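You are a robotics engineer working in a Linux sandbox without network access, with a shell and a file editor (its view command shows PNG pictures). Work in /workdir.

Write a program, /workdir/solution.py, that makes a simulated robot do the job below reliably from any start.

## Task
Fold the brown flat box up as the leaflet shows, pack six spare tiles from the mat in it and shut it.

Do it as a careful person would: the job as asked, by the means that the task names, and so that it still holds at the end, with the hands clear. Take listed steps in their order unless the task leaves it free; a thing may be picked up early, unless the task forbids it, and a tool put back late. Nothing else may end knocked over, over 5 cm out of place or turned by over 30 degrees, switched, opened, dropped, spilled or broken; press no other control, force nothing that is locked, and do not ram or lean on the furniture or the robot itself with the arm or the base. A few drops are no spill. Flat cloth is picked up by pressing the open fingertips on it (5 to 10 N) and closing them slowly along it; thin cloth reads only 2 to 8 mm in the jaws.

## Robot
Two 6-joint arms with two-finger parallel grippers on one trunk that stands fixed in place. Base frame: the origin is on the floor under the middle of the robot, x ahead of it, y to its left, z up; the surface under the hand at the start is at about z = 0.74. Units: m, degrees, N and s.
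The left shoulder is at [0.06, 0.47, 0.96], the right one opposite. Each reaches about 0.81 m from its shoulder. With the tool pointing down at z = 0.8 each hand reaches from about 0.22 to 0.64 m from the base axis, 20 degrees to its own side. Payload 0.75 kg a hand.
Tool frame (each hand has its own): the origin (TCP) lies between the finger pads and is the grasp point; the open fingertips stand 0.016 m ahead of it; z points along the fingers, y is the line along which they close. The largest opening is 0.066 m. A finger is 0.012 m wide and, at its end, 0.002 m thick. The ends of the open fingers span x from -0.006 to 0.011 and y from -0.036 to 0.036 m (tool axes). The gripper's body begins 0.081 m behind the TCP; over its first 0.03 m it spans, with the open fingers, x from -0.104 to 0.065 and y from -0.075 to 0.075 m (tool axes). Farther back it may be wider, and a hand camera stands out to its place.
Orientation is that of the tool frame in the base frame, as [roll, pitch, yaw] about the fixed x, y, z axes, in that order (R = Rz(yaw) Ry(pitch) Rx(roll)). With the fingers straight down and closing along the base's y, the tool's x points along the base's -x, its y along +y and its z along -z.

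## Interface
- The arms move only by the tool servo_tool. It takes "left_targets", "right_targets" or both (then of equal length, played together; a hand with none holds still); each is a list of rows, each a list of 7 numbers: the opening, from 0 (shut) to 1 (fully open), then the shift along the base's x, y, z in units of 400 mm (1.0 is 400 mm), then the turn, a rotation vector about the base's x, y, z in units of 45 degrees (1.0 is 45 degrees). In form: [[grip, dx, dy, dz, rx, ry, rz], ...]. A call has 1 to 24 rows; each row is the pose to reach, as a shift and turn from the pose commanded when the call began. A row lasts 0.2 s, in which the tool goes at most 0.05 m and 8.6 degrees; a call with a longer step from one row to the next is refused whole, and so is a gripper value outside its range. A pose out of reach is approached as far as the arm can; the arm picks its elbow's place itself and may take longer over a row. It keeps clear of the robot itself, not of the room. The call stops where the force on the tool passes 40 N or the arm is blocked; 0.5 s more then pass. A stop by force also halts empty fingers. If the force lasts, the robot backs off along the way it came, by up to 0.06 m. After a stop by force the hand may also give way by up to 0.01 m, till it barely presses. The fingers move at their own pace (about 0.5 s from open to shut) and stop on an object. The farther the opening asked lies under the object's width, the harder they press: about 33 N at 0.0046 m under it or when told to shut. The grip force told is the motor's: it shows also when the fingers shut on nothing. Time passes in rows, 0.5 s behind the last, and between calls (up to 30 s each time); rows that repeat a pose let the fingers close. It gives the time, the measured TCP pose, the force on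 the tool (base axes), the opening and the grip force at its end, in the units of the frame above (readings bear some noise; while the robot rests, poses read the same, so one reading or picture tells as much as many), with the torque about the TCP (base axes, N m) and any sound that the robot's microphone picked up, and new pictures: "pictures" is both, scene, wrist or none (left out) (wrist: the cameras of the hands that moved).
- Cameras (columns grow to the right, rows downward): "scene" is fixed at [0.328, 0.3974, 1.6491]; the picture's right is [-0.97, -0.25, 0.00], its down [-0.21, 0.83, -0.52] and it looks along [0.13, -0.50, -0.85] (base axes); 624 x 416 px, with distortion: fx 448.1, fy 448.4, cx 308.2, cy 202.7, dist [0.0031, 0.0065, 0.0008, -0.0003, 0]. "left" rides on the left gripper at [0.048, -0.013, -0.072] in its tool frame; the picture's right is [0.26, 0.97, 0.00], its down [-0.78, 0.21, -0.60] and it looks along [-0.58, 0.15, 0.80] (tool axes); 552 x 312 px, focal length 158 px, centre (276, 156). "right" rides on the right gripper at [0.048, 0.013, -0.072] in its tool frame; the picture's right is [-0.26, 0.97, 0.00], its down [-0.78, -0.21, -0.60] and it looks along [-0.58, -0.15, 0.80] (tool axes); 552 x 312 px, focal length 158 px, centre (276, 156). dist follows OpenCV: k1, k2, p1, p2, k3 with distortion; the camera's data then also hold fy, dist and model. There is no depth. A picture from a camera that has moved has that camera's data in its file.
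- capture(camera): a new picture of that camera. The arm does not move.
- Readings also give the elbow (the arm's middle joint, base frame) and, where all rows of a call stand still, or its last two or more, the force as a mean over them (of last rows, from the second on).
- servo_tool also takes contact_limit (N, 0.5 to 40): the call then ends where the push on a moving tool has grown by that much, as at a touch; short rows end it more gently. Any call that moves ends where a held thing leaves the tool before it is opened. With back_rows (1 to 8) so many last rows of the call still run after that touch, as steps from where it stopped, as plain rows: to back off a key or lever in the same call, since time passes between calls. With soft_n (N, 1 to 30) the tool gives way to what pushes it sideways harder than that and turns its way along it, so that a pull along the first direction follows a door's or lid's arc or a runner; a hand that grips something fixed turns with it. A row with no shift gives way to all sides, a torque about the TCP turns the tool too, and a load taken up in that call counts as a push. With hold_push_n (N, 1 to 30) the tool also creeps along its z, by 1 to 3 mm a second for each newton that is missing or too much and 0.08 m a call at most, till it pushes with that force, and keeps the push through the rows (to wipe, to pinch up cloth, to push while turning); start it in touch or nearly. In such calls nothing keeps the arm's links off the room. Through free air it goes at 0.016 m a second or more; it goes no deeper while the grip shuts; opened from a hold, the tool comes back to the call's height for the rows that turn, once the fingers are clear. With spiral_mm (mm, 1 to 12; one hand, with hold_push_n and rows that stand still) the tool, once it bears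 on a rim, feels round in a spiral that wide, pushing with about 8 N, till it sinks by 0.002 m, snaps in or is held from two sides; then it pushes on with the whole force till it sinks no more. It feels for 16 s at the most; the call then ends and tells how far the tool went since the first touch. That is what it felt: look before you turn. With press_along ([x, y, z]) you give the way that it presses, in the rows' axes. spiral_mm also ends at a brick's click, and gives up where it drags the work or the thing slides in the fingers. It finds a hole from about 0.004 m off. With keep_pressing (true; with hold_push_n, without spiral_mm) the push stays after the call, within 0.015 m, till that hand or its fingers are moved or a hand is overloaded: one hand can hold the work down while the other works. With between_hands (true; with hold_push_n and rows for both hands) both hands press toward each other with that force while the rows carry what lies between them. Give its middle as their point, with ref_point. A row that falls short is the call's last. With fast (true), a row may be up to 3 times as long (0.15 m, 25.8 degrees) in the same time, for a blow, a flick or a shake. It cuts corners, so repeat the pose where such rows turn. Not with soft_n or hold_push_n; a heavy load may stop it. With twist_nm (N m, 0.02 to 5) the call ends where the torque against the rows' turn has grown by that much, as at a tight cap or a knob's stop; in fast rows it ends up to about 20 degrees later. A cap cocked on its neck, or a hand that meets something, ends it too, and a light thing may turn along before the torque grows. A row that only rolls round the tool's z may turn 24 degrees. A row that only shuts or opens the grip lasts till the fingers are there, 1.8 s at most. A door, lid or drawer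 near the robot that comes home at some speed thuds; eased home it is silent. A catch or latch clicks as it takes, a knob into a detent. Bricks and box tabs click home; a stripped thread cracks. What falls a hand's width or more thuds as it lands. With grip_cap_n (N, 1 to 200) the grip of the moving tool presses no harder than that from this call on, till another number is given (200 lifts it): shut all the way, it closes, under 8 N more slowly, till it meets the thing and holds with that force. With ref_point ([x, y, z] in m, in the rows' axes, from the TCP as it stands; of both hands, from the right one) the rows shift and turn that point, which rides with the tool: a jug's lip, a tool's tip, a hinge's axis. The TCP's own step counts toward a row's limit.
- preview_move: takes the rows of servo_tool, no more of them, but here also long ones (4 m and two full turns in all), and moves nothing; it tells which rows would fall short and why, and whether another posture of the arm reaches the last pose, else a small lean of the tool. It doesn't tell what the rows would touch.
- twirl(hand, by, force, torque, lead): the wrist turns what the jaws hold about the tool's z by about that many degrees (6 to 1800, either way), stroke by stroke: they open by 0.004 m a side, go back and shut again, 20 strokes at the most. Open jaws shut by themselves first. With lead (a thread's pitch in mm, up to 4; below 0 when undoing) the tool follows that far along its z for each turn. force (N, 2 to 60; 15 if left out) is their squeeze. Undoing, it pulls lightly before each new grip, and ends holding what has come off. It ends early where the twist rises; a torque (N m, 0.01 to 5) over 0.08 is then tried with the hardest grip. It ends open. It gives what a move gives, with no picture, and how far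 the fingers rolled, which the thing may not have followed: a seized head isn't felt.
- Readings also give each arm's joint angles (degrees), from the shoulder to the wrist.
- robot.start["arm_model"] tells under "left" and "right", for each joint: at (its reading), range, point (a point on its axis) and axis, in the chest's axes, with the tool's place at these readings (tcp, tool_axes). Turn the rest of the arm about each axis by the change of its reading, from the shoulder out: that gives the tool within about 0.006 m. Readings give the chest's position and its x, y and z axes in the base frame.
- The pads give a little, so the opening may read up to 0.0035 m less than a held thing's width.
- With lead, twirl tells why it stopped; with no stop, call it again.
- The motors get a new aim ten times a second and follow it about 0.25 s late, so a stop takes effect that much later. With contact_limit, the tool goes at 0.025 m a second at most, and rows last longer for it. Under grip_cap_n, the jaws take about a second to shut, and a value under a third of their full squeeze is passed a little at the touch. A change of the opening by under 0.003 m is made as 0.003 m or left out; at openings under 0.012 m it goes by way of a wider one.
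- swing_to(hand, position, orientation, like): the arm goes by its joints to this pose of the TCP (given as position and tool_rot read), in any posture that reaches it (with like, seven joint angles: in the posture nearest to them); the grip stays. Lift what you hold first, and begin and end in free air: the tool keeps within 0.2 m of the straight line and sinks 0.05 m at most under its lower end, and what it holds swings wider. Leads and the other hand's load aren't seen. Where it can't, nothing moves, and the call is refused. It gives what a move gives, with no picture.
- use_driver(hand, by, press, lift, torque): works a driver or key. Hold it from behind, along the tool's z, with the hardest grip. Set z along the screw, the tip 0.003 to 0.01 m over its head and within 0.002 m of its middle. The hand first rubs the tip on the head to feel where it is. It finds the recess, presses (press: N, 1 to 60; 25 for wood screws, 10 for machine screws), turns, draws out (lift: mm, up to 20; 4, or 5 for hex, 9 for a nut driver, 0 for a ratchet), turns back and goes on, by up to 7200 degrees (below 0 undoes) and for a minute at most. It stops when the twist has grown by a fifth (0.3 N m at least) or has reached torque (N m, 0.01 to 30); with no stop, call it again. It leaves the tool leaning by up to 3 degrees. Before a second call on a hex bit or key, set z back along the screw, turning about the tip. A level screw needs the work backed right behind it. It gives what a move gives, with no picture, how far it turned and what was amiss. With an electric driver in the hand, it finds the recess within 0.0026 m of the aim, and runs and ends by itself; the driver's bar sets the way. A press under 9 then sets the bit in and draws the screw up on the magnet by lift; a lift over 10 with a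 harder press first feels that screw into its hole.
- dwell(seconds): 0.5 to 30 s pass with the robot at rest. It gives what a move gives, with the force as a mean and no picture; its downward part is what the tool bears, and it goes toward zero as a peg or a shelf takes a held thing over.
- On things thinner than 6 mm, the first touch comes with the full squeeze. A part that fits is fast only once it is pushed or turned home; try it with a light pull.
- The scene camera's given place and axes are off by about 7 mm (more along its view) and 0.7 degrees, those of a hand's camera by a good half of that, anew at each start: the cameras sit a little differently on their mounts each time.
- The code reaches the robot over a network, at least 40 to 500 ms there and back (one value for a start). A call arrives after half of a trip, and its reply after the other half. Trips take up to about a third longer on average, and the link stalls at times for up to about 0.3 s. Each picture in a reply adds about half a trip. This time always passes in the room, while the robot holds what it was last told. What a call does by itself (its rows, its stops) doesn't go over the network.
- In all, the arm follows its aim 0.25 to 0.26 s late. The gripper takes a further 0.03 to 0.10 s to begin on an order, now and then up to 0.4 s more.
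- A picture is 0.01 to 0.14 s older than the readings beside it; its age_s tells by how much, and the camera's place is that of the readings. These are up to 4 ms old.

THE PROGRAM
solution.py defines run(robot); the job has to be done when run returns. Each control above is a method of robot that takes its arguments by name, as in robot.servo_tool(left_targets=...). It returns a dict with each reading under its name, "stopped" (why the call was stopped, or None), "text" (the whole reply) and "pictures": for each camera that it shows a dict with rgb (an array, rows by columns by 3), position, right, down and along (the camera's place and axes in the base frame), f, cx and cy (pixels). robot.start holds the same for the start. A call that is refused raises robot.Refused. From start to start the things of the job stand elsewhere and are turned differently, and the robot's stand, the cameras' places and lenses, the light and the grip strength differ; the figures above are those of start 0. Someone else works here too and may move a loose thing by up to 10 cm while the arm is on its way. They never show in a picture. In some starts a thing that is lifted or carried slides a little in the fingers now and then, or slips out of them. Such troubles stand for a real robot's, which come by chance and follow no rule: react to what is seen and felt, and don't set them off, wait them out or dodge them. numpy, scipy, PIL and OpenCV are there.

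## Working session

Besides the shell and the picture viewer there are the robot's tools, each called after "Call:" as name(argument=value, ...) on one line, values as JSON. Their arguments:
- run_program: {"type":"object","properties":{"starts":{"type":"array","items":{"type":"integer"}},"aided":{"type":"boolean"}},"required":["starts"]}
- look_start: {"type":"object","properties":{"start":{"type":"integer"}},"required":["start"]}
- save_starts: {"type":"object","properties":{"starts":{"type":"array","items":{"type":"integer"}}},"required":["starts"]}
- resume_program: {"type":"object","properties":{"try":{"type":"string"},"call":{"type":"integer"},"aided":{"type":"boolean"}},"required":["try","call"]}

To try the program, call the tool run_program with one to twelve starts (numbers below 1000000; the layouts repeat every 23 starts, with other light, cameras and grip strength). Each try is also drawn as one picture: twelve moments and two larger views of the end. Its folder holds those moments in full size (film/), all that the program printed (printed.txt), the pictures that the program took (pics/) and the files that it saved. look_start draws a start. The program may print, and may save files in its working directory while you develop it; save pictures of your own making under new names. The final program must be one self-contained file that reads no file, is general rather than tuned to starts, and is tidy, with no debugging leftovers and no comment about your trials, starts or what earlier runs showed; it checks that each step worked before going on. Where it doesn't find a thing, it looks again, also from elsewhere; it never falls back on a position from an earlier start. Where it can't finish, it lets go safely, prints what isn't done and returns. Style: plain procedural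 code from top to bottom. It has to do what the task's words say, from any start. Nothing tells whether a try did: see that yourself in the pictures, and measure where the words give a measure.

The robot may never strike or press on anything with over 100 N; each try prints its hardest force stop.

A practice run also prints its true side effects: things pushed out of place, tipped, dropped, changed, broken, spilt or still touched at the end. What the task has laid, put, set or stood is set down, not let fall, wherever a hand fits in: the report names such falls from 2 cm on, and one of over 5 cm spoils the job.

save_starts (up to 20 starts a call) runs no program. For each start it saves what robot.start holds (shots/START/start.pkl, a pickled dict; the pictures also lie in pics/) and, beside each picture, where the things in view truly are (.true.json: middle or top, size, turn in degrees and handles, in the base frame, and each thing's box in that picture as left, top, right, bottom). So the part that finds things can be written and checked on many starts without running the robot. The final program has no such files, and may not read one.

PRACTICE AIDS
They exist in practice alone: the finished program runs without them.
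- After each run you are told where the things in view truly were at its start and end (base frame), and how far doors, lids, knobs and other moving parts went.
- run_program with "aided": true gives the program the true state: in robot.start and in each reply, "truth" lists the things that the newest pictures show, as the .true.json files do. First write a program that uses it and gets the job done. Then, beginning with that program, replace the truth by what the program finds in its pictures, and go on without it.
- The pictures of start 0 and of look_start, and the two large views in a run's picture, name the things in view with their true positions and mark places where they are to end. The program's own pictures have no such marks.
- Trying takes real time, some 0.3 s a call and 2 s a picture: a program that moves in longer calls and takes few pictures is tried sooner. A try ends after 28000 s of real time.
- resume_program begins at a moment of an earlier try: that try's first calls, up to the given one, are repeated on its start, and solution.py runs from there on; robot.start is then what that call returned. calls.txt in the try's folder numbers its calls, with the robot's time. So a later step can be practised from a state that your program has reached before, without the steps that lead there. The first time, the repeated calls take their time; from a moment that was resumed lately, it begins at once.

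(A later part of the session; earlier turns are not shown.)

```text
truly, at the start (base frame, m): brown flat box middle [0.436, -0.271, 0.741], turned 171.0 degrees; spare tile middle [0.39, 0.055, 0.757], turned -7.0 degrees; brown flat box inside top [0.436, -0.273, 0.743], turned 171.0 degrees; spare tile middle [0.473, 0.04, 0.757], turned -17.0 degrees; spare tile middle [0.489, 0.123, 0.757], turned -4.0 degrees; spare tile middle [0.505, 0.207, 0.757], turned -16.0 degrees; spare tile middle [0.406, 0.139, 0.757], turned -9.0 degrees; spare tile middle [0.422, 0.222, 0.757], turned -14.0 degrees; mat middle [0.448, 0.131, 0.744], turned -11.0 degrees; brown flat box right front ear middle [0.33, -0.156, 0.741], turned to -0.0 degrees (shut 90.0, open 0.0); brown flat box right side middle [0.315, -0.252, 0.741], turned to 0.0 degrees (shut 90.0, open 0.0); brown flat box wall top middle [0.455, -0.152, 0.741], turned to -0.0 degrees (shut 90.0, open 0.0); brown flat box inner wall middle [0.459, -0.128, 0.741], turned to 0.0 degrees (shut 90.0, open 0.0); brown flat box front wall middle [0.451, -0.177, 0.741], turned to -0.0 degrees (shut 90.0, open 0.0); brown flat box right back ear middle [0.3, -0.346, 0.741], turned to 0.0 degrees (shut 90.0, open 0.0); brown flat box left front ear middle [0.573, -0.194, 0.741], turned to -0.0 degrees (shut 90.0, open 0.0)
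truly, at the end (base frame, m): brown flat box inside top [0.354, -0.165, 0.743], turned -144.0 degrees; brown flat box right lid wing middle [0.276, -0.225, 0.765], turned to 87.5 degrees (shut 90.0, open 0.0); brown flat box right side middle [0.271, -0.224, 0.763], turned to 89.5 degrees (shut 90.0, open 0.0); brown flat box back wall middle [0.397, -0.224, 0.763], turned to 88.8 degrees (shut 90.0, open 0.0); brown flat box lid middle [0.356, -0.169, 0.781], turned to 94.0 degrees (shut 90.0, open 0.0); mat middle [0.448, 0.131, 0.744], turned -11.0 degrees; brown flat box wall top middle [0.311, -0.107, 0.784], turned to 93.2 degrees (shut 90.0, open 0.0); brown flat box lid flap middle [0.315, -0.113, 0.761], turned to 85.9 degrees (shut 90.0, open 0.0); brown flat box inner wall middle [0.313, -0.11, 0.763], turned to 85.9 degrees (shut 90.0, open 0.0); brown flat box front wall middle [0.309, -0.104, 0.763], turned to 89.3 degrees (shut 90.0, open 0.0); brown flat box left side middle [0.435, -0.104, 0.763], turned to 89.8 degrees (shut 90.0, open 0.0)
truly, parts that move: brown flat box right front ear turns from 90 (shut) to 0 (open) degrees: -0 at the start, -17.9 to 157.8 on the way, 89.5 at the end; brown flat box right side turns from 90 (shut) to 0 (open) degrees: 0 at the start, 0 to 142.6 on the way, 89.5 at the end; brown flat box wall top turns from 90 (shut) to 0 (open) degrees: -0 at the start, -0.1 to 107.3 on the way, 93.2 at the end; brown flat box inner wall turns from 90 (shut) to 0 (open) degrees: 0 at the start, -5.1 to 108 on the way, 85.9 at the end; brown flat box front wall turns from 90 (shut) to 0 (open) degrees: -0 at the start, -2.1 to 89.9 on the way, 89.3 at the end; brown flat box right back ear turns from 90 (shut) to 0 (open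) degrees: 0 at the start, -17.9 to 158.2 on the way, 89.4 at the end; brown flat box left front ear turns from 90 (shut) to 0 (open) degrees: -0 at the start, -14.4 to 157.5 on the way, 89.5 at the end; brown flat box back wall turns from 90 (shut) to 0 (open) degrees: -0 at the start, -0.6 to 90.6 on the way, 88.8 at the end

start 254: the program ran to its end; ended at 1785 s after 985 calls; force stops 0; side effects: none; picture: runs/106_start254/film.png
truly, at the start (base frame, m): brown flat box middle [0.419, -0.244, 0.741], turned 141.0 degrees; spare tile middle [0.459, 0.21, 0.757], turned 0.0 degrees; brown flat box inside top [0.418, -0.245, 0.743], turned 141.0 degrees; spare tile middle [0.382, 0.118, 0.757], turned 7.0 degrees; spare tile middle [0.375, 0.203, 0.757], turned 2.0 degrees; spare tile middle [0.388, 0.033, 0.757], turned 9.0 degrees; spare tile middle [0.472, 0.04, 0.757], turned -1.0 degrees; spare tile middle [0.465, 0.125, 0.757], turned 12.0 degrees; brown flat box right side middle [0.324, -0.166, 0.741], turned to 0.0 degrees (shut 90.0, open 0.0); brown flat box right front ear middle [0.386, -0.09, 0.741], turned to -0.0 degrees (shut 90.0, open 0.0); brown flat box front wall middle [0.48, -0.17, 0.741], turned to -0.0 degrees (shut 90.0, open 0.0); brown flat box wall top middle [0.495, -0.15, 0.741], turned to -0.0 degrees (shut 90.0, open 0.0); brown flat box right back ear middle [0.263, -0.239, 0.741], turned to 0.0 degrees (shut 90.0, open 0.0); brown flat box inner wall middle [0.511, -0.132, 0.741], turned to 0.0 degrees (shut 90.0, open 0.0); brown flat box back wall middle [0.358, -0.318, 0.741], turned to 0.0 degrees (shut 90.0, open 0.0); brown flat box left side middle [0.514, -0.322, 0.741], turned to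 0.0 degrees (shut 90.0, open 0.0)
truly, at the end (base frame, m): brown flat box inside top [0.345, -0.168, 0.743], turned -141.0 degrees; brown flat box right lid wing middle [0.27, -0.23, 0.765], turned to 87.4 degrees (shut 90.0, open 0.0); brown flat box right side middle [0.265, -0.23, 0.763], turned to 89.4 degrees (shut 90.0, open 0.0); brown flat box back wall middle [0.391, -0.224, 0.763], turned to 90.1 degrees (shut 90.0, open 0.0); brown flat box lid middle [0.347, -0.17, 0.781], turned to 92.6 degrees (shut 90.0, open 0.0); mat middle [0.424, 0.122, 0.744], turned 5.0 degrees; brown flat box wall top middle [0.3, -0.111, 0.784], turned to 92.7 degrees (shut 90.0, open 0.0); brown flat box lid flap middle [0.304, -0.117, 0.761], turned to 87.5 degrees (shut 90.0, open 0.0); brown flat box inner wall middle [0.302, -0.114, 0.763], turned to 86.4 degrees (shut 90.0, open 0.0); brown flat box front wall middle [0.298, -0.108, 0.763], turned to 89.3 degrees (shut 90.0, open 0.0); brown flat box left side middle [0.423, -0.103, 0.763], turned to 89.4 degrees (shut 90.0, open 0.0)
truly, parts that move: brown flat box right side turns from 90 (shut) to 0 (open) degrees: 0 at the start, 0 to 142.1 on the way, 89.4 at the end; brown flat box right front ear turns from 90 (shut) to 0 (open) degrees: -0 at the start, -16.6 to 158.8 on the way, 89.5 at the end; brown flat box front wall turns from 90 (shut) to 0 (open) degrees: -0 at the start, -1.3 to 89.9 on the way, 89.3 at the end; brown flat box wall top turns from 90 (shut) to 0 (open) degrees: -0 at the start, -0.2 to 112.3 on the way, 92.7 at the end; brown flat box right back ear turns from 90 (shut) to 0 (open) degrees: 0 at the start, -16.5 to 158.3 on the way, 89.6 at the end; brown flat box inner wall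 turns from 90 (shut) to 0 (open) degrees: 0 at the start, -3.9 to 107.8 on the way, 86.4 at the end; brown flat box back wall turns from 90 (shut) to 0 (open) degrees: 0 at the start, -0.6 to 90.6 on the way, 90.1 at the end; brown flat box left side turns from 90 (shut) to 0 (open) degrees: 0 at the start, 0 to 138.2 on the way, 89.4 at the end

start 257: the program ran to its end; ended at 1789 s after 1029 calls; force stops 0; side effects: none; picture: runs/106_start257/film.png
truly, at the start (base frame, m): brown flat box middle [0.347, -0.269, 0.741], turned -61.0 degrees; spare tile middle [0.432, 0.228, 0.757], turned 125.0 degrees; brown flat box inside top [0.348, -0.268, 0.743], turned -61.0 degrees; spare tile middle [0.487, 0.164, 0.757], turned 135.0 degrees; spare tile middle [0.358, 0.053, 0.757], turned 128.0 degrees; spare tile middle [0.303, 0.117, 0.757], turned 126.0 degrees; spare tile middle [0.368, 0.172, 0.757], turned 138.0 degrees; spare tile middle [0.422, 0.109, 0.757], turned 133.0 degrees; brown flat box left back ear middle [0.37, -0.116, 0.741], turned to 0.0 degrees (shut 90.0, open 0.0); brown flat box back wall middle [0.43, -0.222, 0.741], turned to -0.0 degrees (shut 90.0, open 0.0); brown flat box left side middle [0.287, -0.162, 0.741], turned to 0.0 degrees (shut 90.0, open 0.0); brown flat box left lid wing middle [0.456, -0.078, 0.741], turned to 0.0 degrees (shut 90.0, open 0.0); brown flat box lid middle [0.509, -0.178, 0.741], turned to 0.0 degrees (shut 90.0, open 0.0); mat middle [0.395, 0.141, 0.744], turned 131.0 degrees; brown flat box front wall middle [0.263, -0.316, 0.741], turned to -0.0 degrees (shut 90.0, open 0.0); brown flat box left front ear middle [0.201, -0.21, 0.741], turned to -0.0 degrees (shut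 90.0, open 0.0)
truly, at the end (base frame, m): brown flat box inside top [0.343, -0.171, 0.743], turned -141.0 degrees; brown flat box right lid wing middle [0.268, -0.234, 0.765], turned to 87.4 degrees (shut 90.0, open 0.0); brown flat box right side middle [0.263, -0.234, 0.763], turned to 89.4 degrees (shut 90.0, open 0.0); brown flat box back wall middle [0.389, -0.227, 0.763], turned to 90.4 degrees (shut 90.0, open 0.0); mat middle [0.395, 0.141, 0.744], turned 131.0 degrees; brown flat box lid middle [0.345, -0.174, 0.781], turned to 92.3 degrees (shut 90.0, open 0.0); brown flat box wall top middle [0.297, -0.115, 0.784], turned to 90.8 degrees (shut 90.0, open 0.0); brown flat box lid flap middle [0.302, -0.121, 0.761], turned to 88.0 degrees (shut 90.0, open 0.0); brown flat box inner wall middle [0.3, -0.118, 0.763], turned to 88.3 degrees (shut 90.0, open 0.0); brown flat box front wall middle [0.295, -0.112, 0.763], turned to 89.3 degrees (shut 90.0, open 0.0); brown flat box left lid wing middle [0.419, -0.11, 0.765], turned to 87.4 degrees (shut 90.0, open 0.0); brown flat box left side middle [0.421, -0.106, 0.763], turned to 89.5 degrees (shut 90.0, open 0.0)
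truly, parts that move: brown flat box left back ear turns from 90 (shut) to 0 (open) degrees: 0 at the start, -11 to 156.2 on the way, 89.9 at the end; brown flat box back wall turns from 90 (shut) to 0 (open) degrees: -0 at the start, -0.3 to 90.6 on the way, 90.4 at the end; brown flat box left side turns from 90 (shut) to 0 (open) degrees: 0 at the start, 0 to 140.1 on the way, 89.5 at the end; brown flat box left lid wing turns from 90 (shut) to 0 (open) degrees: 0 at the start, 0 to 108.7 on the way, 87.4 at the end; brown flat box lid turns from 90 (shut) to 0 (open) degrees: 0 at the start, -0.1 to 92.3 on the way, 92.3 at the end; brown flat box front wall turns from 90 (shut) to 0 (open) degrees: -0 at the start, -1.6 to 92.1 on the way, 89.3 at the end; brown flat box left front ear turns from 90 (shut) to 0 (open) degrees: -0 at the start, -11 to 156.4 on the way, 89.5 at the end; brown flat box right side turns from 90 (shut) to 0 (open) degrees: 0 at the start, 0 to 138.8 on the way, 89.4 at the end
```

```bash
cd /workdir; for d in runs/106_start*; do echo "$d: $(cat $d/printed.txt | head -5)"; done; cat lastcheck.py; python3 lastcheck.py 106
```

```text
runs/106_start244: 
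runs/106_start245: 
runs/106_start246: 
runs/106_start247: 
runs/106_start248: 
runs/106_start249: 
runs/106_start250: 
runs/106_start251: 
runs/106_start252: 
runs/106_start253: 
runs/106_start254: 
runs/106_start257: 
import sys,glob,json,os
import numpy as np
from PIL import Image, ImageDraw
run=sys.argv[1]
ims=[]
for d in sorted(glob.glob(f'runs/{run}_start*')):
    fs=sorted(glob.glob(d+'/pics/*_right.json'),key=lambda f:int(os.path.basename(f).split('_')[0]))
    sel=[]
    for f in fs:
        j=json.load(open(f))
        p=j.get('position'); a=j.get('along')
        if 1.015<p[2]<1.055 and a[2]<-0.72 and a[0]>0.45 and -0.235<p[1]<-0.11: sel.append(f)
    if not sel: continue
    f=sel[-1]
    im=Image.open(f.replace('.json','.png')).convert('RGB').crop((130,0,390,200)).resize((390,300),Image.LANCZOS)
    ImageDraw.Draw(im).text((4,284),os.path.basename(d)+' '+os.path.basename(f)+' n=%d'%len(sel),fill=(255,255,0))
    ims.append(im)
W=Image.new('RGB',(390*4,300*((len(ims)+3)//4)))
for i,im in enumerate(ims): W.paste(im,(390*(i%4),300*(i//4)))
W.save('/tmp/lastcheck.png')
```

View /tmp/lastcheck.png

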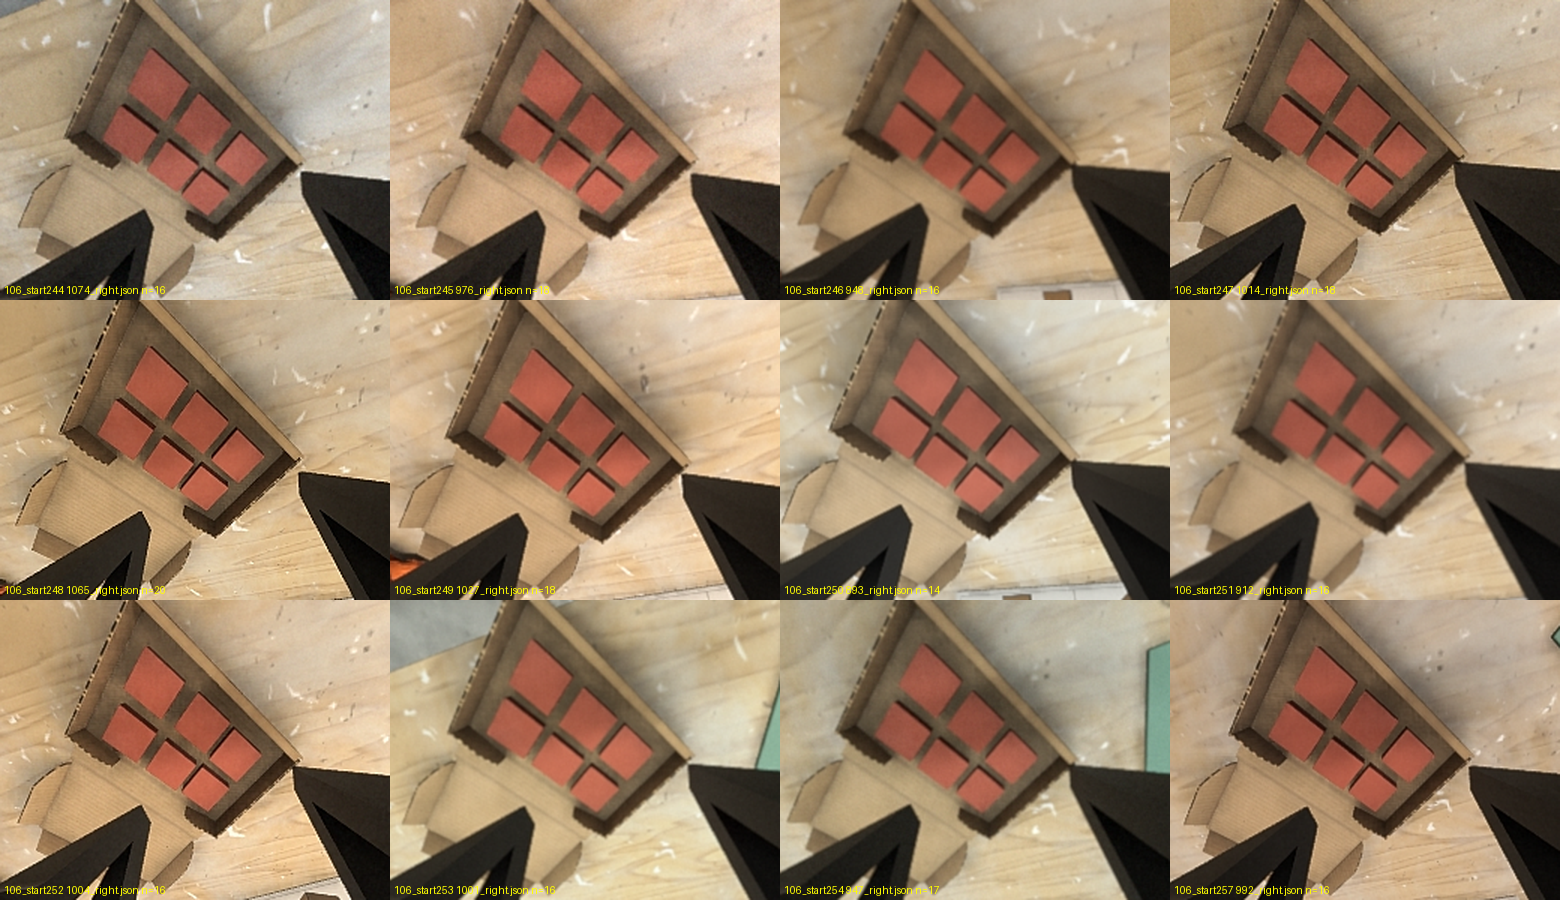

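View /workdir/runs/106_start244/film.png

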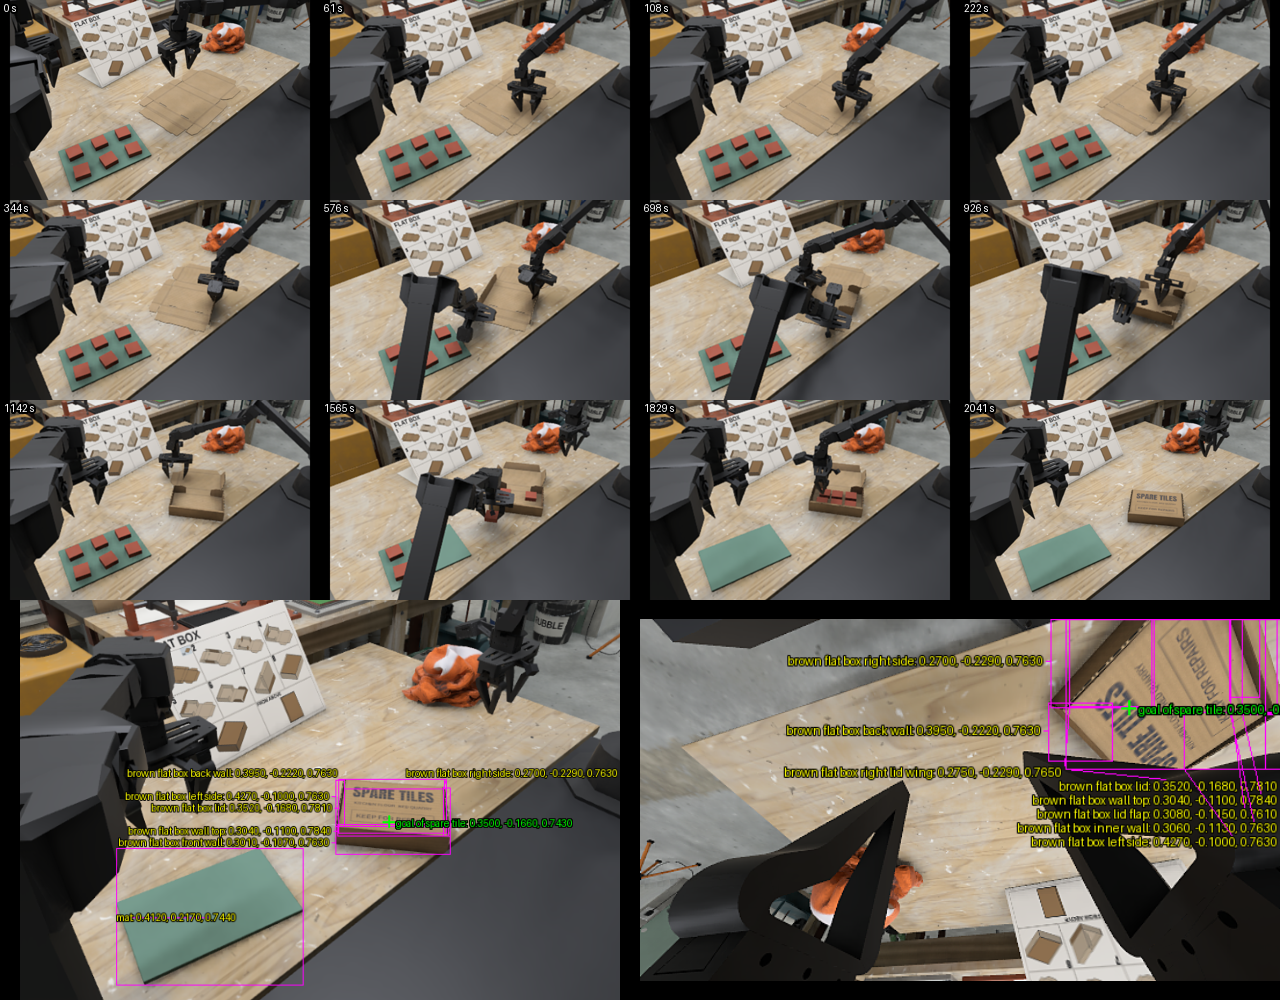

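```bash
cd /workdir; for s in 244 246; do echo == $s; grep -n -i "stop" runs/106_start$s/calls.txt | cut -c1-260 | head; done; head -5 runs/106_start244/calls.txt | cut -c1-200; ls runs/106_start244 | head; sed -n 1,330p solution.py
```

```text
== 244
== 246
1 2.0 s servo_tool
2 2.9 s servo_tool
3 3.9 s servo_tool
4 4.1 s capture
5 5.8 s servo_tool
calls.txt
film
film.png
pics
printed.txt
solution.py
"""Folds a flat mailer box up, packs six tiles in it and shuts its lid. Lengths are in mm and angles in degrees.

A Kalman filter tracks the box's pose, its fold angles and the errors of the arms and cameras; it is fed by fitting the
box's edges and creases to pictures. The job's steps are listed in STEPS, at the end.
"""
import re
from contextlib import suppress
from types import SimpleNamespace

import cv2
import numpy as np
from scipy.ndimage import gaussian_filter1d
from scipy.spatial.transform import Rotation

# ---------------------------------------------------------------- the box's shape
MM = 0.001
THICK = 3.0


def turn(vector):
    return Rotation.from_rotvec(np.radians(vector)).as_matrix()


def frame(place=(0, 0, 0), axes=None):
    T = np.eye(4)
    T[:3, 3] = place
    if axes is not None:
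        T[:3, :3] = axes
    return T


def given_frame(position, axes):
    """A frame from the robot's way of giving it: a position in metres and three axes."""
    return frame(np.array(position) / MM, Rotation.from_matrix(np.array(axes).T).as_matrix())


def apply(T, points):
    return np.asarray(points) @ T[:3, :3].T + T[:3, 3]


def mirrored(half):
    return half + [(-x, y) for x, y in half[::-1]]


# name: parent, hinge point, hinge axis, outline on the flat blank. The box's y points to its lid.
# 'fear' and 'bear' are a side's front and back ear; R and L are right and left.
PANELS = {
    'base': (None, None, None, mirrored([(101.5, -74), (101.5, 74)])),
    'front': ('base', (0, -74), (-1, 0), mirrored([(101.5, -117.2), (101.5, -74)])),
    'rim': ('front', (0, -117.2), (-1, 0), mirrored([(97.5, -124), (97.5, -117.2)])),
    'inner': ('rim', (0, -124), (-1, 0), mirrored([(95.5, -165), (97.5, -124)])),
    'back': ('base', (0, 74), (1, 0), mirrored([(101.5, 74), (101.5, 117.3)])),
    'lid': ('back', (0, 117.3), (1, 0), mirrored([(96.9, 117.3), (96.9, 255.3)])),
    'tuck': ('lid', (0, 255.3), (1, 0), mirrored([(93, 255.3), (81, 289.5)])),
}
for _s, _n in ((1, 'R'), (-1, 'L')):
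    for _k, _p, _at, _ax, _o in (
            ('side', 'base', (101.5, 0), (0, -_s), [(101.5, -70.7), (145, -70.7), (145, 70.7), (101.5, 70.7)]),
            ('fear', 'side' + _n, (124, -70.7), (-1, 0),
             [(104.7, -125), (133, -125), (142, -107), (142, -70.7), (104.7, -70.7)]),
            ('bear', 'side' + _n, (124, 70.7), (1, 0),
             [(105, 70.7), (143.5, 70.7), (143.5, 101), (133, 120.5), (105, 120.5)]),
            ('wing', 'lid', (96.9, 186), (0, -_s),
             [(96.9, 123), (105, 126.5), (115, 137), (124.5, 152), (130, 163), (130, 235), (96.9, 249)])):
        PANELS[_k + _n] = (_p, (_s * _at[0], _at[1]), _ax, [(_s * x, y) for x, y in _o][::_s])
NAMES = list(PANELS)


def panel_frames(angles):
    """Each panel's frame in the box frame (mm; origin on the table under the middle of the base)."""
    out = {}
    for name, (parent, at, axis, _) in PANELS.items():
        if parent is None:
            out[name] = frame((0, 0, THICK / 2))
        else:
            R = turn(np.array([*axis, 0.0]) * angles.get(name, 0.0))
            out[name] = out[parent] @ frame(np.array([*at, 0]) - R @ [*at, 0], R)
    return out


def on_hinge(name, point):
    parent, at, axis, outline = PANELS[name]
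    if parent is None:
        return False
    along = np.array(outline) @ axis
    off = (np.array(outline) - at) @ (axis[1], -axis[0])
    span = along[np.abs(off) < 0.1]
    return abs((point - at) @ (axis[1], -axis[0])) < 0.1 and span.min() <= point @ axis <= span.max()


def build_pieces(length=14.0):
    """Cuts the outlines into short pieces: rows of panel, is a crease, middle (x, y), way (x, y) and half length."""
    rows = []
    for index, (name, (parent, at, axis, outline)) in enumerate(PANELS.items()):
        corners = np.array(outline, float)
        for a, b in zip(corners, np.roll(corners, -1, 0)):
            size = np.linalg.norm(b - a)
            count = int(round(size / length))
            for k in range(count):
                middle = a + (b - a) * (k + 0.5) / count
                if any(on_hinge(c, middle) for c in PANELS if PANELS[c][0] == name):
                    continue
                way = (b - a) / size
                rows.append([index, on_hinge(name, middle), *middle, *way, 0.4 * size / count])
    return np.array(rows)


PIECES = build_pieces()


# ---------------------------------------------------------------- pictures
def project(picture, local):
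    """Pixels of points given in the camera's frame."""
    depth = np.maximum(local[..., 2], 1e-3)
    x, y = local[..., 0] / depth, local[..., 1] / depth
    if picture.get('dist') is not None:
        k1, k2, p1, p2, k3 = picture['dist']
        r = np.minimum(x * x + y * y, 2.0)
        s = 1 + k1 * r + k2 * r * r + k3 * r ** 3
        x, y = x * s + 2 * p1 * x * y + p2 * (r + 2 * x * x), y * s + p1 * (r + 2 * y * y) + 2 * p2 * x * y
    return np.stack([picture['cx'] + picture['f'] * x, picture['cy'] + picture.get('fy', picture['f']) * y], -1) - 0.5


def camera_frame(picture):
    return given_frame(picture['position'], [picture['right'], picture['down'], picture['along']])


def clear_of_robot(picture):
    """Where the picture shows something other than the black robot."""
    soft = cv2.GaussianBlur(picture['rgb'].astype(np.float32), (0, 0), 1.2) + 3
    grey, warmth = soft.mean(2), np.log(soft[..., 0] / soft[..., 2])
    dark = ((grey < 0.45 * np.percentile(grey, 85))
            & (warmth < min(np.median(warmth[grey < np.percentile(grey, 12)]), 0.45) + 0.2))
    block = np.ones((7, 7), np.uint8)
    return cv2.dilate(cv2.morphologyEx(dark.astype(np.uint8), cv2.MORPH_OPEN, block), block) == 0


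def redness(picture):
    """About 0.45 on tiles, -0.3 on the mat and 0 elsewhere; then where the picture is clear of the robot."""
    L = np.log(cv2.GaussianBlur(picture['rgb'].astype(np.float32), (0, 0), 0.8) + 12)
    red, clear = L[..., 0] - 1.5 * L[..., 1] + 0.5 * L[..., 2], clear_of_robot(picture)
    return np.dstack([red - np.median(red[clear]), clear]).astype(np.float32)


def prepare(picture):
    """Log colours, then where neither the robot nor a tile is in the way."""
    red = redness(picture)
    tiles = cv2.morphologyEx((red[..., 0] > 0.25).astype(np.uint8), cv2.MORPH_OPEN, np.ones((3, 3), np.uint8))
    free = red[..., 1] * (cv2.dilate(tiles, np.ones((7, 7), np.uint8)) == 0)
    return np.dstack([np.log(picture['rgb'] + 10.0), free]).astype(np.float32)


def hidden(points, eye, frames):
    """Which points (box frame) lie behind a panel as seen from the eye."""
    out = np.zeros(len(points), bool)
    for name, T in frames.items():
        back = np.linalg.inv(T)
        p, e = apply(back, points), apply(back, eye)
        crossing = (p[:, 2] * e[2] < 0) & (np.abs(p[:, 2]) > 2.2)
        hit = p[:, :2] + (e[:2] - p[:, :2]) * (p[:, 2] / np.where(crossing, p[:, 2] - e[2], 1))[:, None]
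        corners = np.array(PANELS[name][3], float)
        ways = np.roll(corners, -1, 0) - corners
        ways /= np.linalg.norm(ways, axis=1)[:, None]
        inside = ways[:, 0] * (hit[:, None, 1] - corners[:, 1]) - ways[:, 1] * (hit[:, None, 0] - corners[:, 0])
        out |= crossing & (inside > -2).all(1)
    return out


def piece_places(frames):
    """Each piece's middle, its way and its panel's normal in the box frame."""
    T = np.array([frames[n] for n in NAMES])[PIECES[:, 0].astype(int)]
    middle, way = (np.einsum('nij,nj->ni', T[:, :3, :2], flat) for flat in (PIECES[:, 2:4], PIECES[:, 4:6]))
    return middle + T[:, :3, 3], way, T[:, :3, 2]


def line_evidence(picture, image, view, angles, panels, reach):
    """For each visible piece of a crease or edge: how much the picture looks like it, at offsets across it."""
    frames = panel_frames(angles)
    eye = np.linalg.inv(view)[:3, 3]
    index, crease, flat = PIECES[:, 0].astype(int), PIECES[:, 1] > 0, np.pad(PIECES[:, 2:4], ((0, 0), (0, 1)))
    middle, way, up = piece_places(frames)
    outward = np.cross(way, up)
    sight = eye - middle
    distance = np.linalg.norm(sight, axis=1)
    sight /= distance[:, None]
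    facing = np.sign((sight * up).sum(1))
    pixels = lambda p: project(picture, apply(view, p))
    centre = pixels(middle)
    along = pixels(middle + way) - centre
    across = along[:, ::-1] * (1, -1) / np.maximum(np.linalg.norm(along, axis=1), 1e-9)[:, None]
    spread = ((pixels(middle + outward) - centre) * across).sum(1)
    across *= np.where(spread < 0, -1, 1)[:, None]
    spread = np.abs(spread)
    rim = np.abs(((pixels(middle + up) - centre) * across).sum(1)) * THICK * ((sight * outward).sum(1) > 0)
    band = ~crease & (rim > 0.8)
    flat[:, 2] = np.where(band, 0, facing * THICK / 2)
    middle = middle + up * flat[:, 2:]
    centre = pixels(middle)
    depth = apply(view, middle)[:, 2]
    height, width = image.shape[:2]
    keep = ((depth > 15) & (centre > 3).all(1) & (centre < (width - 4, height - 4)).all(1)
            & ~hidden(middle, eye, frames) & np.isin(NAMES, panels)[index] & (band | (spread > 0.25)))
    step = np.maximum(0.5, 0.5 * picture['f'] / np.maximum(depth, 15))
    half = int(reach / 0.5) + 12
    offsets = np.arange(-half, half + 1)
    grid = (centre[keep, None, None]
            + along[keep, None, None] * (PIECES[keep, 6, None] * np.linspace(-1, 1, 9))[:, None, :, None]
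            + across[keep, None, None] * (step[keep, None] * offsets)[:, :, None, None]).astype(np.float32)
    if not keep.any():
        return None
    strips = cv2.remap(image, grid.reshape(len(grid), -1, 2), None, cv2.INTER_LINEAR).reshape(len(grid), -1, 9, 4)
    bent = np.array([abs(angles.get(n, 0)) > 12 for n in NAMES])[index]
    scores = []
    for samples, is_crease, is_bent, is_band, px, wide, thick in zip(strips, crease[keep], bent[keep], band[keep],
                                                                     step[keep], spread[keep], rim[keep]):
        strip, grain = samples.mean(1), samples[..., :3].mean(2).std(1)
        grey = strip[:, :3].mean(1)
        sigma = max(0.9 / px, 1.0)
        score = np.linalg.norm(gaussian_filter1d(strip[:, :3], sigma, axis=0, order=1), axis=1) * sigma / 0.08
        if is_crease:
            sigma = max(1.9 * wide, 1.0) / px
            score = np.maximum(gaussian_filter1d(grey, sigma, order=2, truncate=6) * sigma ** 2 / 0.02,
                               is_bent * 0.6 * score)
        elif is_band:
            sigma = max(0.5 * thick, 0.8) / px
            score = gaussian_filter1d(grey - 1.5 * grain, sigma, order=2, truncate=6) * sigma ** 2 / 0.1
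        seen = cv2.erode(strip[:, 3:], np.ones((2 * int(2 * sigma) + 1, 1), np.uint8))[:, 0] > 0.99
        score = np.maximum(score, 0)
        scores.append(np.where(seen, score / np.sqrt(1 + score ** 2), np.nan))
    return dict(index=index[keep], flat=flat[keep], centre=centre[keep], across=across[keep], step=step[keep],
                score=np.array(scores), offsets=offsets)


def piece_offsets(picture, view, angles, found):
    """How many steps across its line each piece lies from where its evidence was sampled."""
    frames = panel_frames(angles)
    T = np.array([view @ frames[n] for n in NAMES])[found['index']]
    local = np.einsum('nij,nj->ni', T[:, :3, :3], found['flat']) + T[:, :3, 3]
    return ((project(picture, local) - found['centre']) * found['across']).sum(1) / found['step']


def fit_lines(picture, image, model, panels, covariance, reach=24.0):
    """The parameters at which model(parameters) = (view, angles) suits the picture best.
    Their prior has zero mean and this covariance."""
    count = len(covariance)
    prior = np.linalg.inv(covariance)
    x = np.zeros(count)
    rng = np.random.default_rng(0)
    for stage, span in enumerate((reach, min(reach, 10.0), 4.0)):
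        found = line_evidence(picture, image, *model(x), panels, span)
        if found is None:
            return None
        steps = 0.02 * np.sqrt(np.diag(covariance))
        J = np.array([piece_offsets(picture, *model(x + e), found) / e.sum() for e in np.diag(steps)]).T
        offsets, seen = found['offsets'], ~np.isnan(found['score'])
        score = np.where(seen, found['score'], 0.15)
        rows = np.arange(len(J))
        tries = np.zeros((1, count))
        for blur in ((7, 5, 3, 2), (4, 2.5, 1.5), (1.5, 1))[stage]:
            smooth = gaussian_filter1d(score, blur, axis=1, mode='constant', cval=0.15)
            smooth = smooth - gaussian_filter1d(score, 3 * blur + 4, axis=1, mode='constant', cval=0.15) * 0.7
            local = np.linalg.inv(prior + J.T @ J / len(J) * count / (2.0 * blur) ** 2)
            if stage == 0 and len(tries) == 1:
                tries = rng.multivariate_normal(-x, 1.5 * covariance, 4000)
            for _ in range(3):
                parents = tries[rng.integers(len(tries), size=1200)]
                scatter = rng.multivariate_normal(np.zeros(count), local, 1200) * rng.uniform(0.2, 1, (1200, 1))
                tries = np.vstack([tries, parents + scatter])
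                at = np.clip(np.rint(tries @ J.T).astype(int) - offsets[0], 0, len(offsets) - 1)
                value = smooth[rows, at].sum(1) - 0.12 * np.einsum('ni,ij,nj->n', tries + x, prior, tries + x)
                tries = tries[np.argsort(-value)[:40 if stage == 0 else 12]]
        dx = tries[0]
        if stage == 2:
            for width in (3, 2.5, 2, 2):
                belief = np.where(seen, score, 0) ** 4 * np.exp(-0.5 * ((offsets - (J @ dx)[:, None]) / width) ** 2)
                mass = belief.sum(1)
                peak = (belief * offsets).sum(1) / (mass + 1e-9)
                weight = mass / (mass + 0.15) / 1.5 ** 2
                information = (J.T * weight) @ J
                dx = np.linalg.solve(prior + information, (J.T * weight) @ peak - prior @ x)
        x = x + dx
    at = np.clip(np.rint(J @ dx).astype(int) - offsets[0], 0, len(offsets) - 1)
    usable = seen[rows, at]
    return dict(x=x, spread=np.linalg.inv(prior + information), used=int(usable.sum()), index=found['index'],
                quality=float(score[rows, at][usable].mean()) if usable.any() else 0.0,
                hit=np.where(usable, score[rows, at], np.nan))


# ---------------------------------------------------------------- arms
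HANDS = ('left', 'right')
JOINTS = [0, 1, 3, 4, 5, 6]
FULL_GAP = 66.0
TABLE = 740.0
TIP = np.array([2.8, 0, 16.0])
DOWN = np.diag([-1.0, 1, -1])
# How far the tool trails its command: per joint by friction, by the hand's weight and by chance, then a fixed offset.
TRAIL = {'left': [0.18, 1.35, 0.55, 0.17, 0.22, 0.17, 0, -0.2, -0.1, -0.7, 0, 0] + [0] * 6 + [0, 0, -5, -0.4, 0.9, 0],
         'right': [0.2, 1.05, 0.5, 0.2, 0.25, 0.3, 0, -0.3, -0.1, -0.65, 0, 0] + [0] * 6 + [0, 0, -11, 1.3, 0.9, 0]}
TRAIL_SPREAD = np.array([0.04, 0.15, 0.08, 0.05, 0.05, 0.06, 0, 0.2, 0.2, 0.2, 0.4, 0]
                        + [0.08, 0.2, 0.25, 0.2, 0.2, 0.2] + [1.5, 1.5, 4, 0.3, 0.3, 0.3])
CHANCE, OFFSET = np.arange(12, 18), np.arange(18, 24)
OFFSET_AFTER_STOP = {'left': [-1.5, 2.5, -14, -1.3, 0.2, 0], 'right': [-3, -2.5, -7, -0.8, 0.1, 0]}
PLATFORM = (180.0, 840.0)
HULL = np.array([(x * w, y * h, z) for x in (-1, 1) for y in (-1, 1)
                 for w, h, z in ((5, 36, 16), (22, 56, -25), (22, 62, -70), (35, 75, -100), (40, 40, -190))]
                + [(-104, y, z) for y in (-25, 25) for z in (-85, -125)])
STIFFNESS = np.array([200, 220, 250, 40, 80, 12.0])


class Unfinished(Exception):
    pass


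def rotvec(R):
    return np.degrees(Rotation.from_matrix(R).as_rotvec())


def unit(v):
    v = np.asarray(v, float)
    return v / np.linalg.norm(v)


def difference(A, B):
    """Shift and turn that take pose B to pose A."""
    return np.r_[A[:3, 3] - B[:3, 3], rotvec(A[:3, :3] @ B[:3, :3].T)]


def moved(T, step):
    step = np.r_[step, 0, 0, 0]
    return frame(T[:3, 3] + step[:3], turn(step[3:6]) @ T[:3, :3])
```

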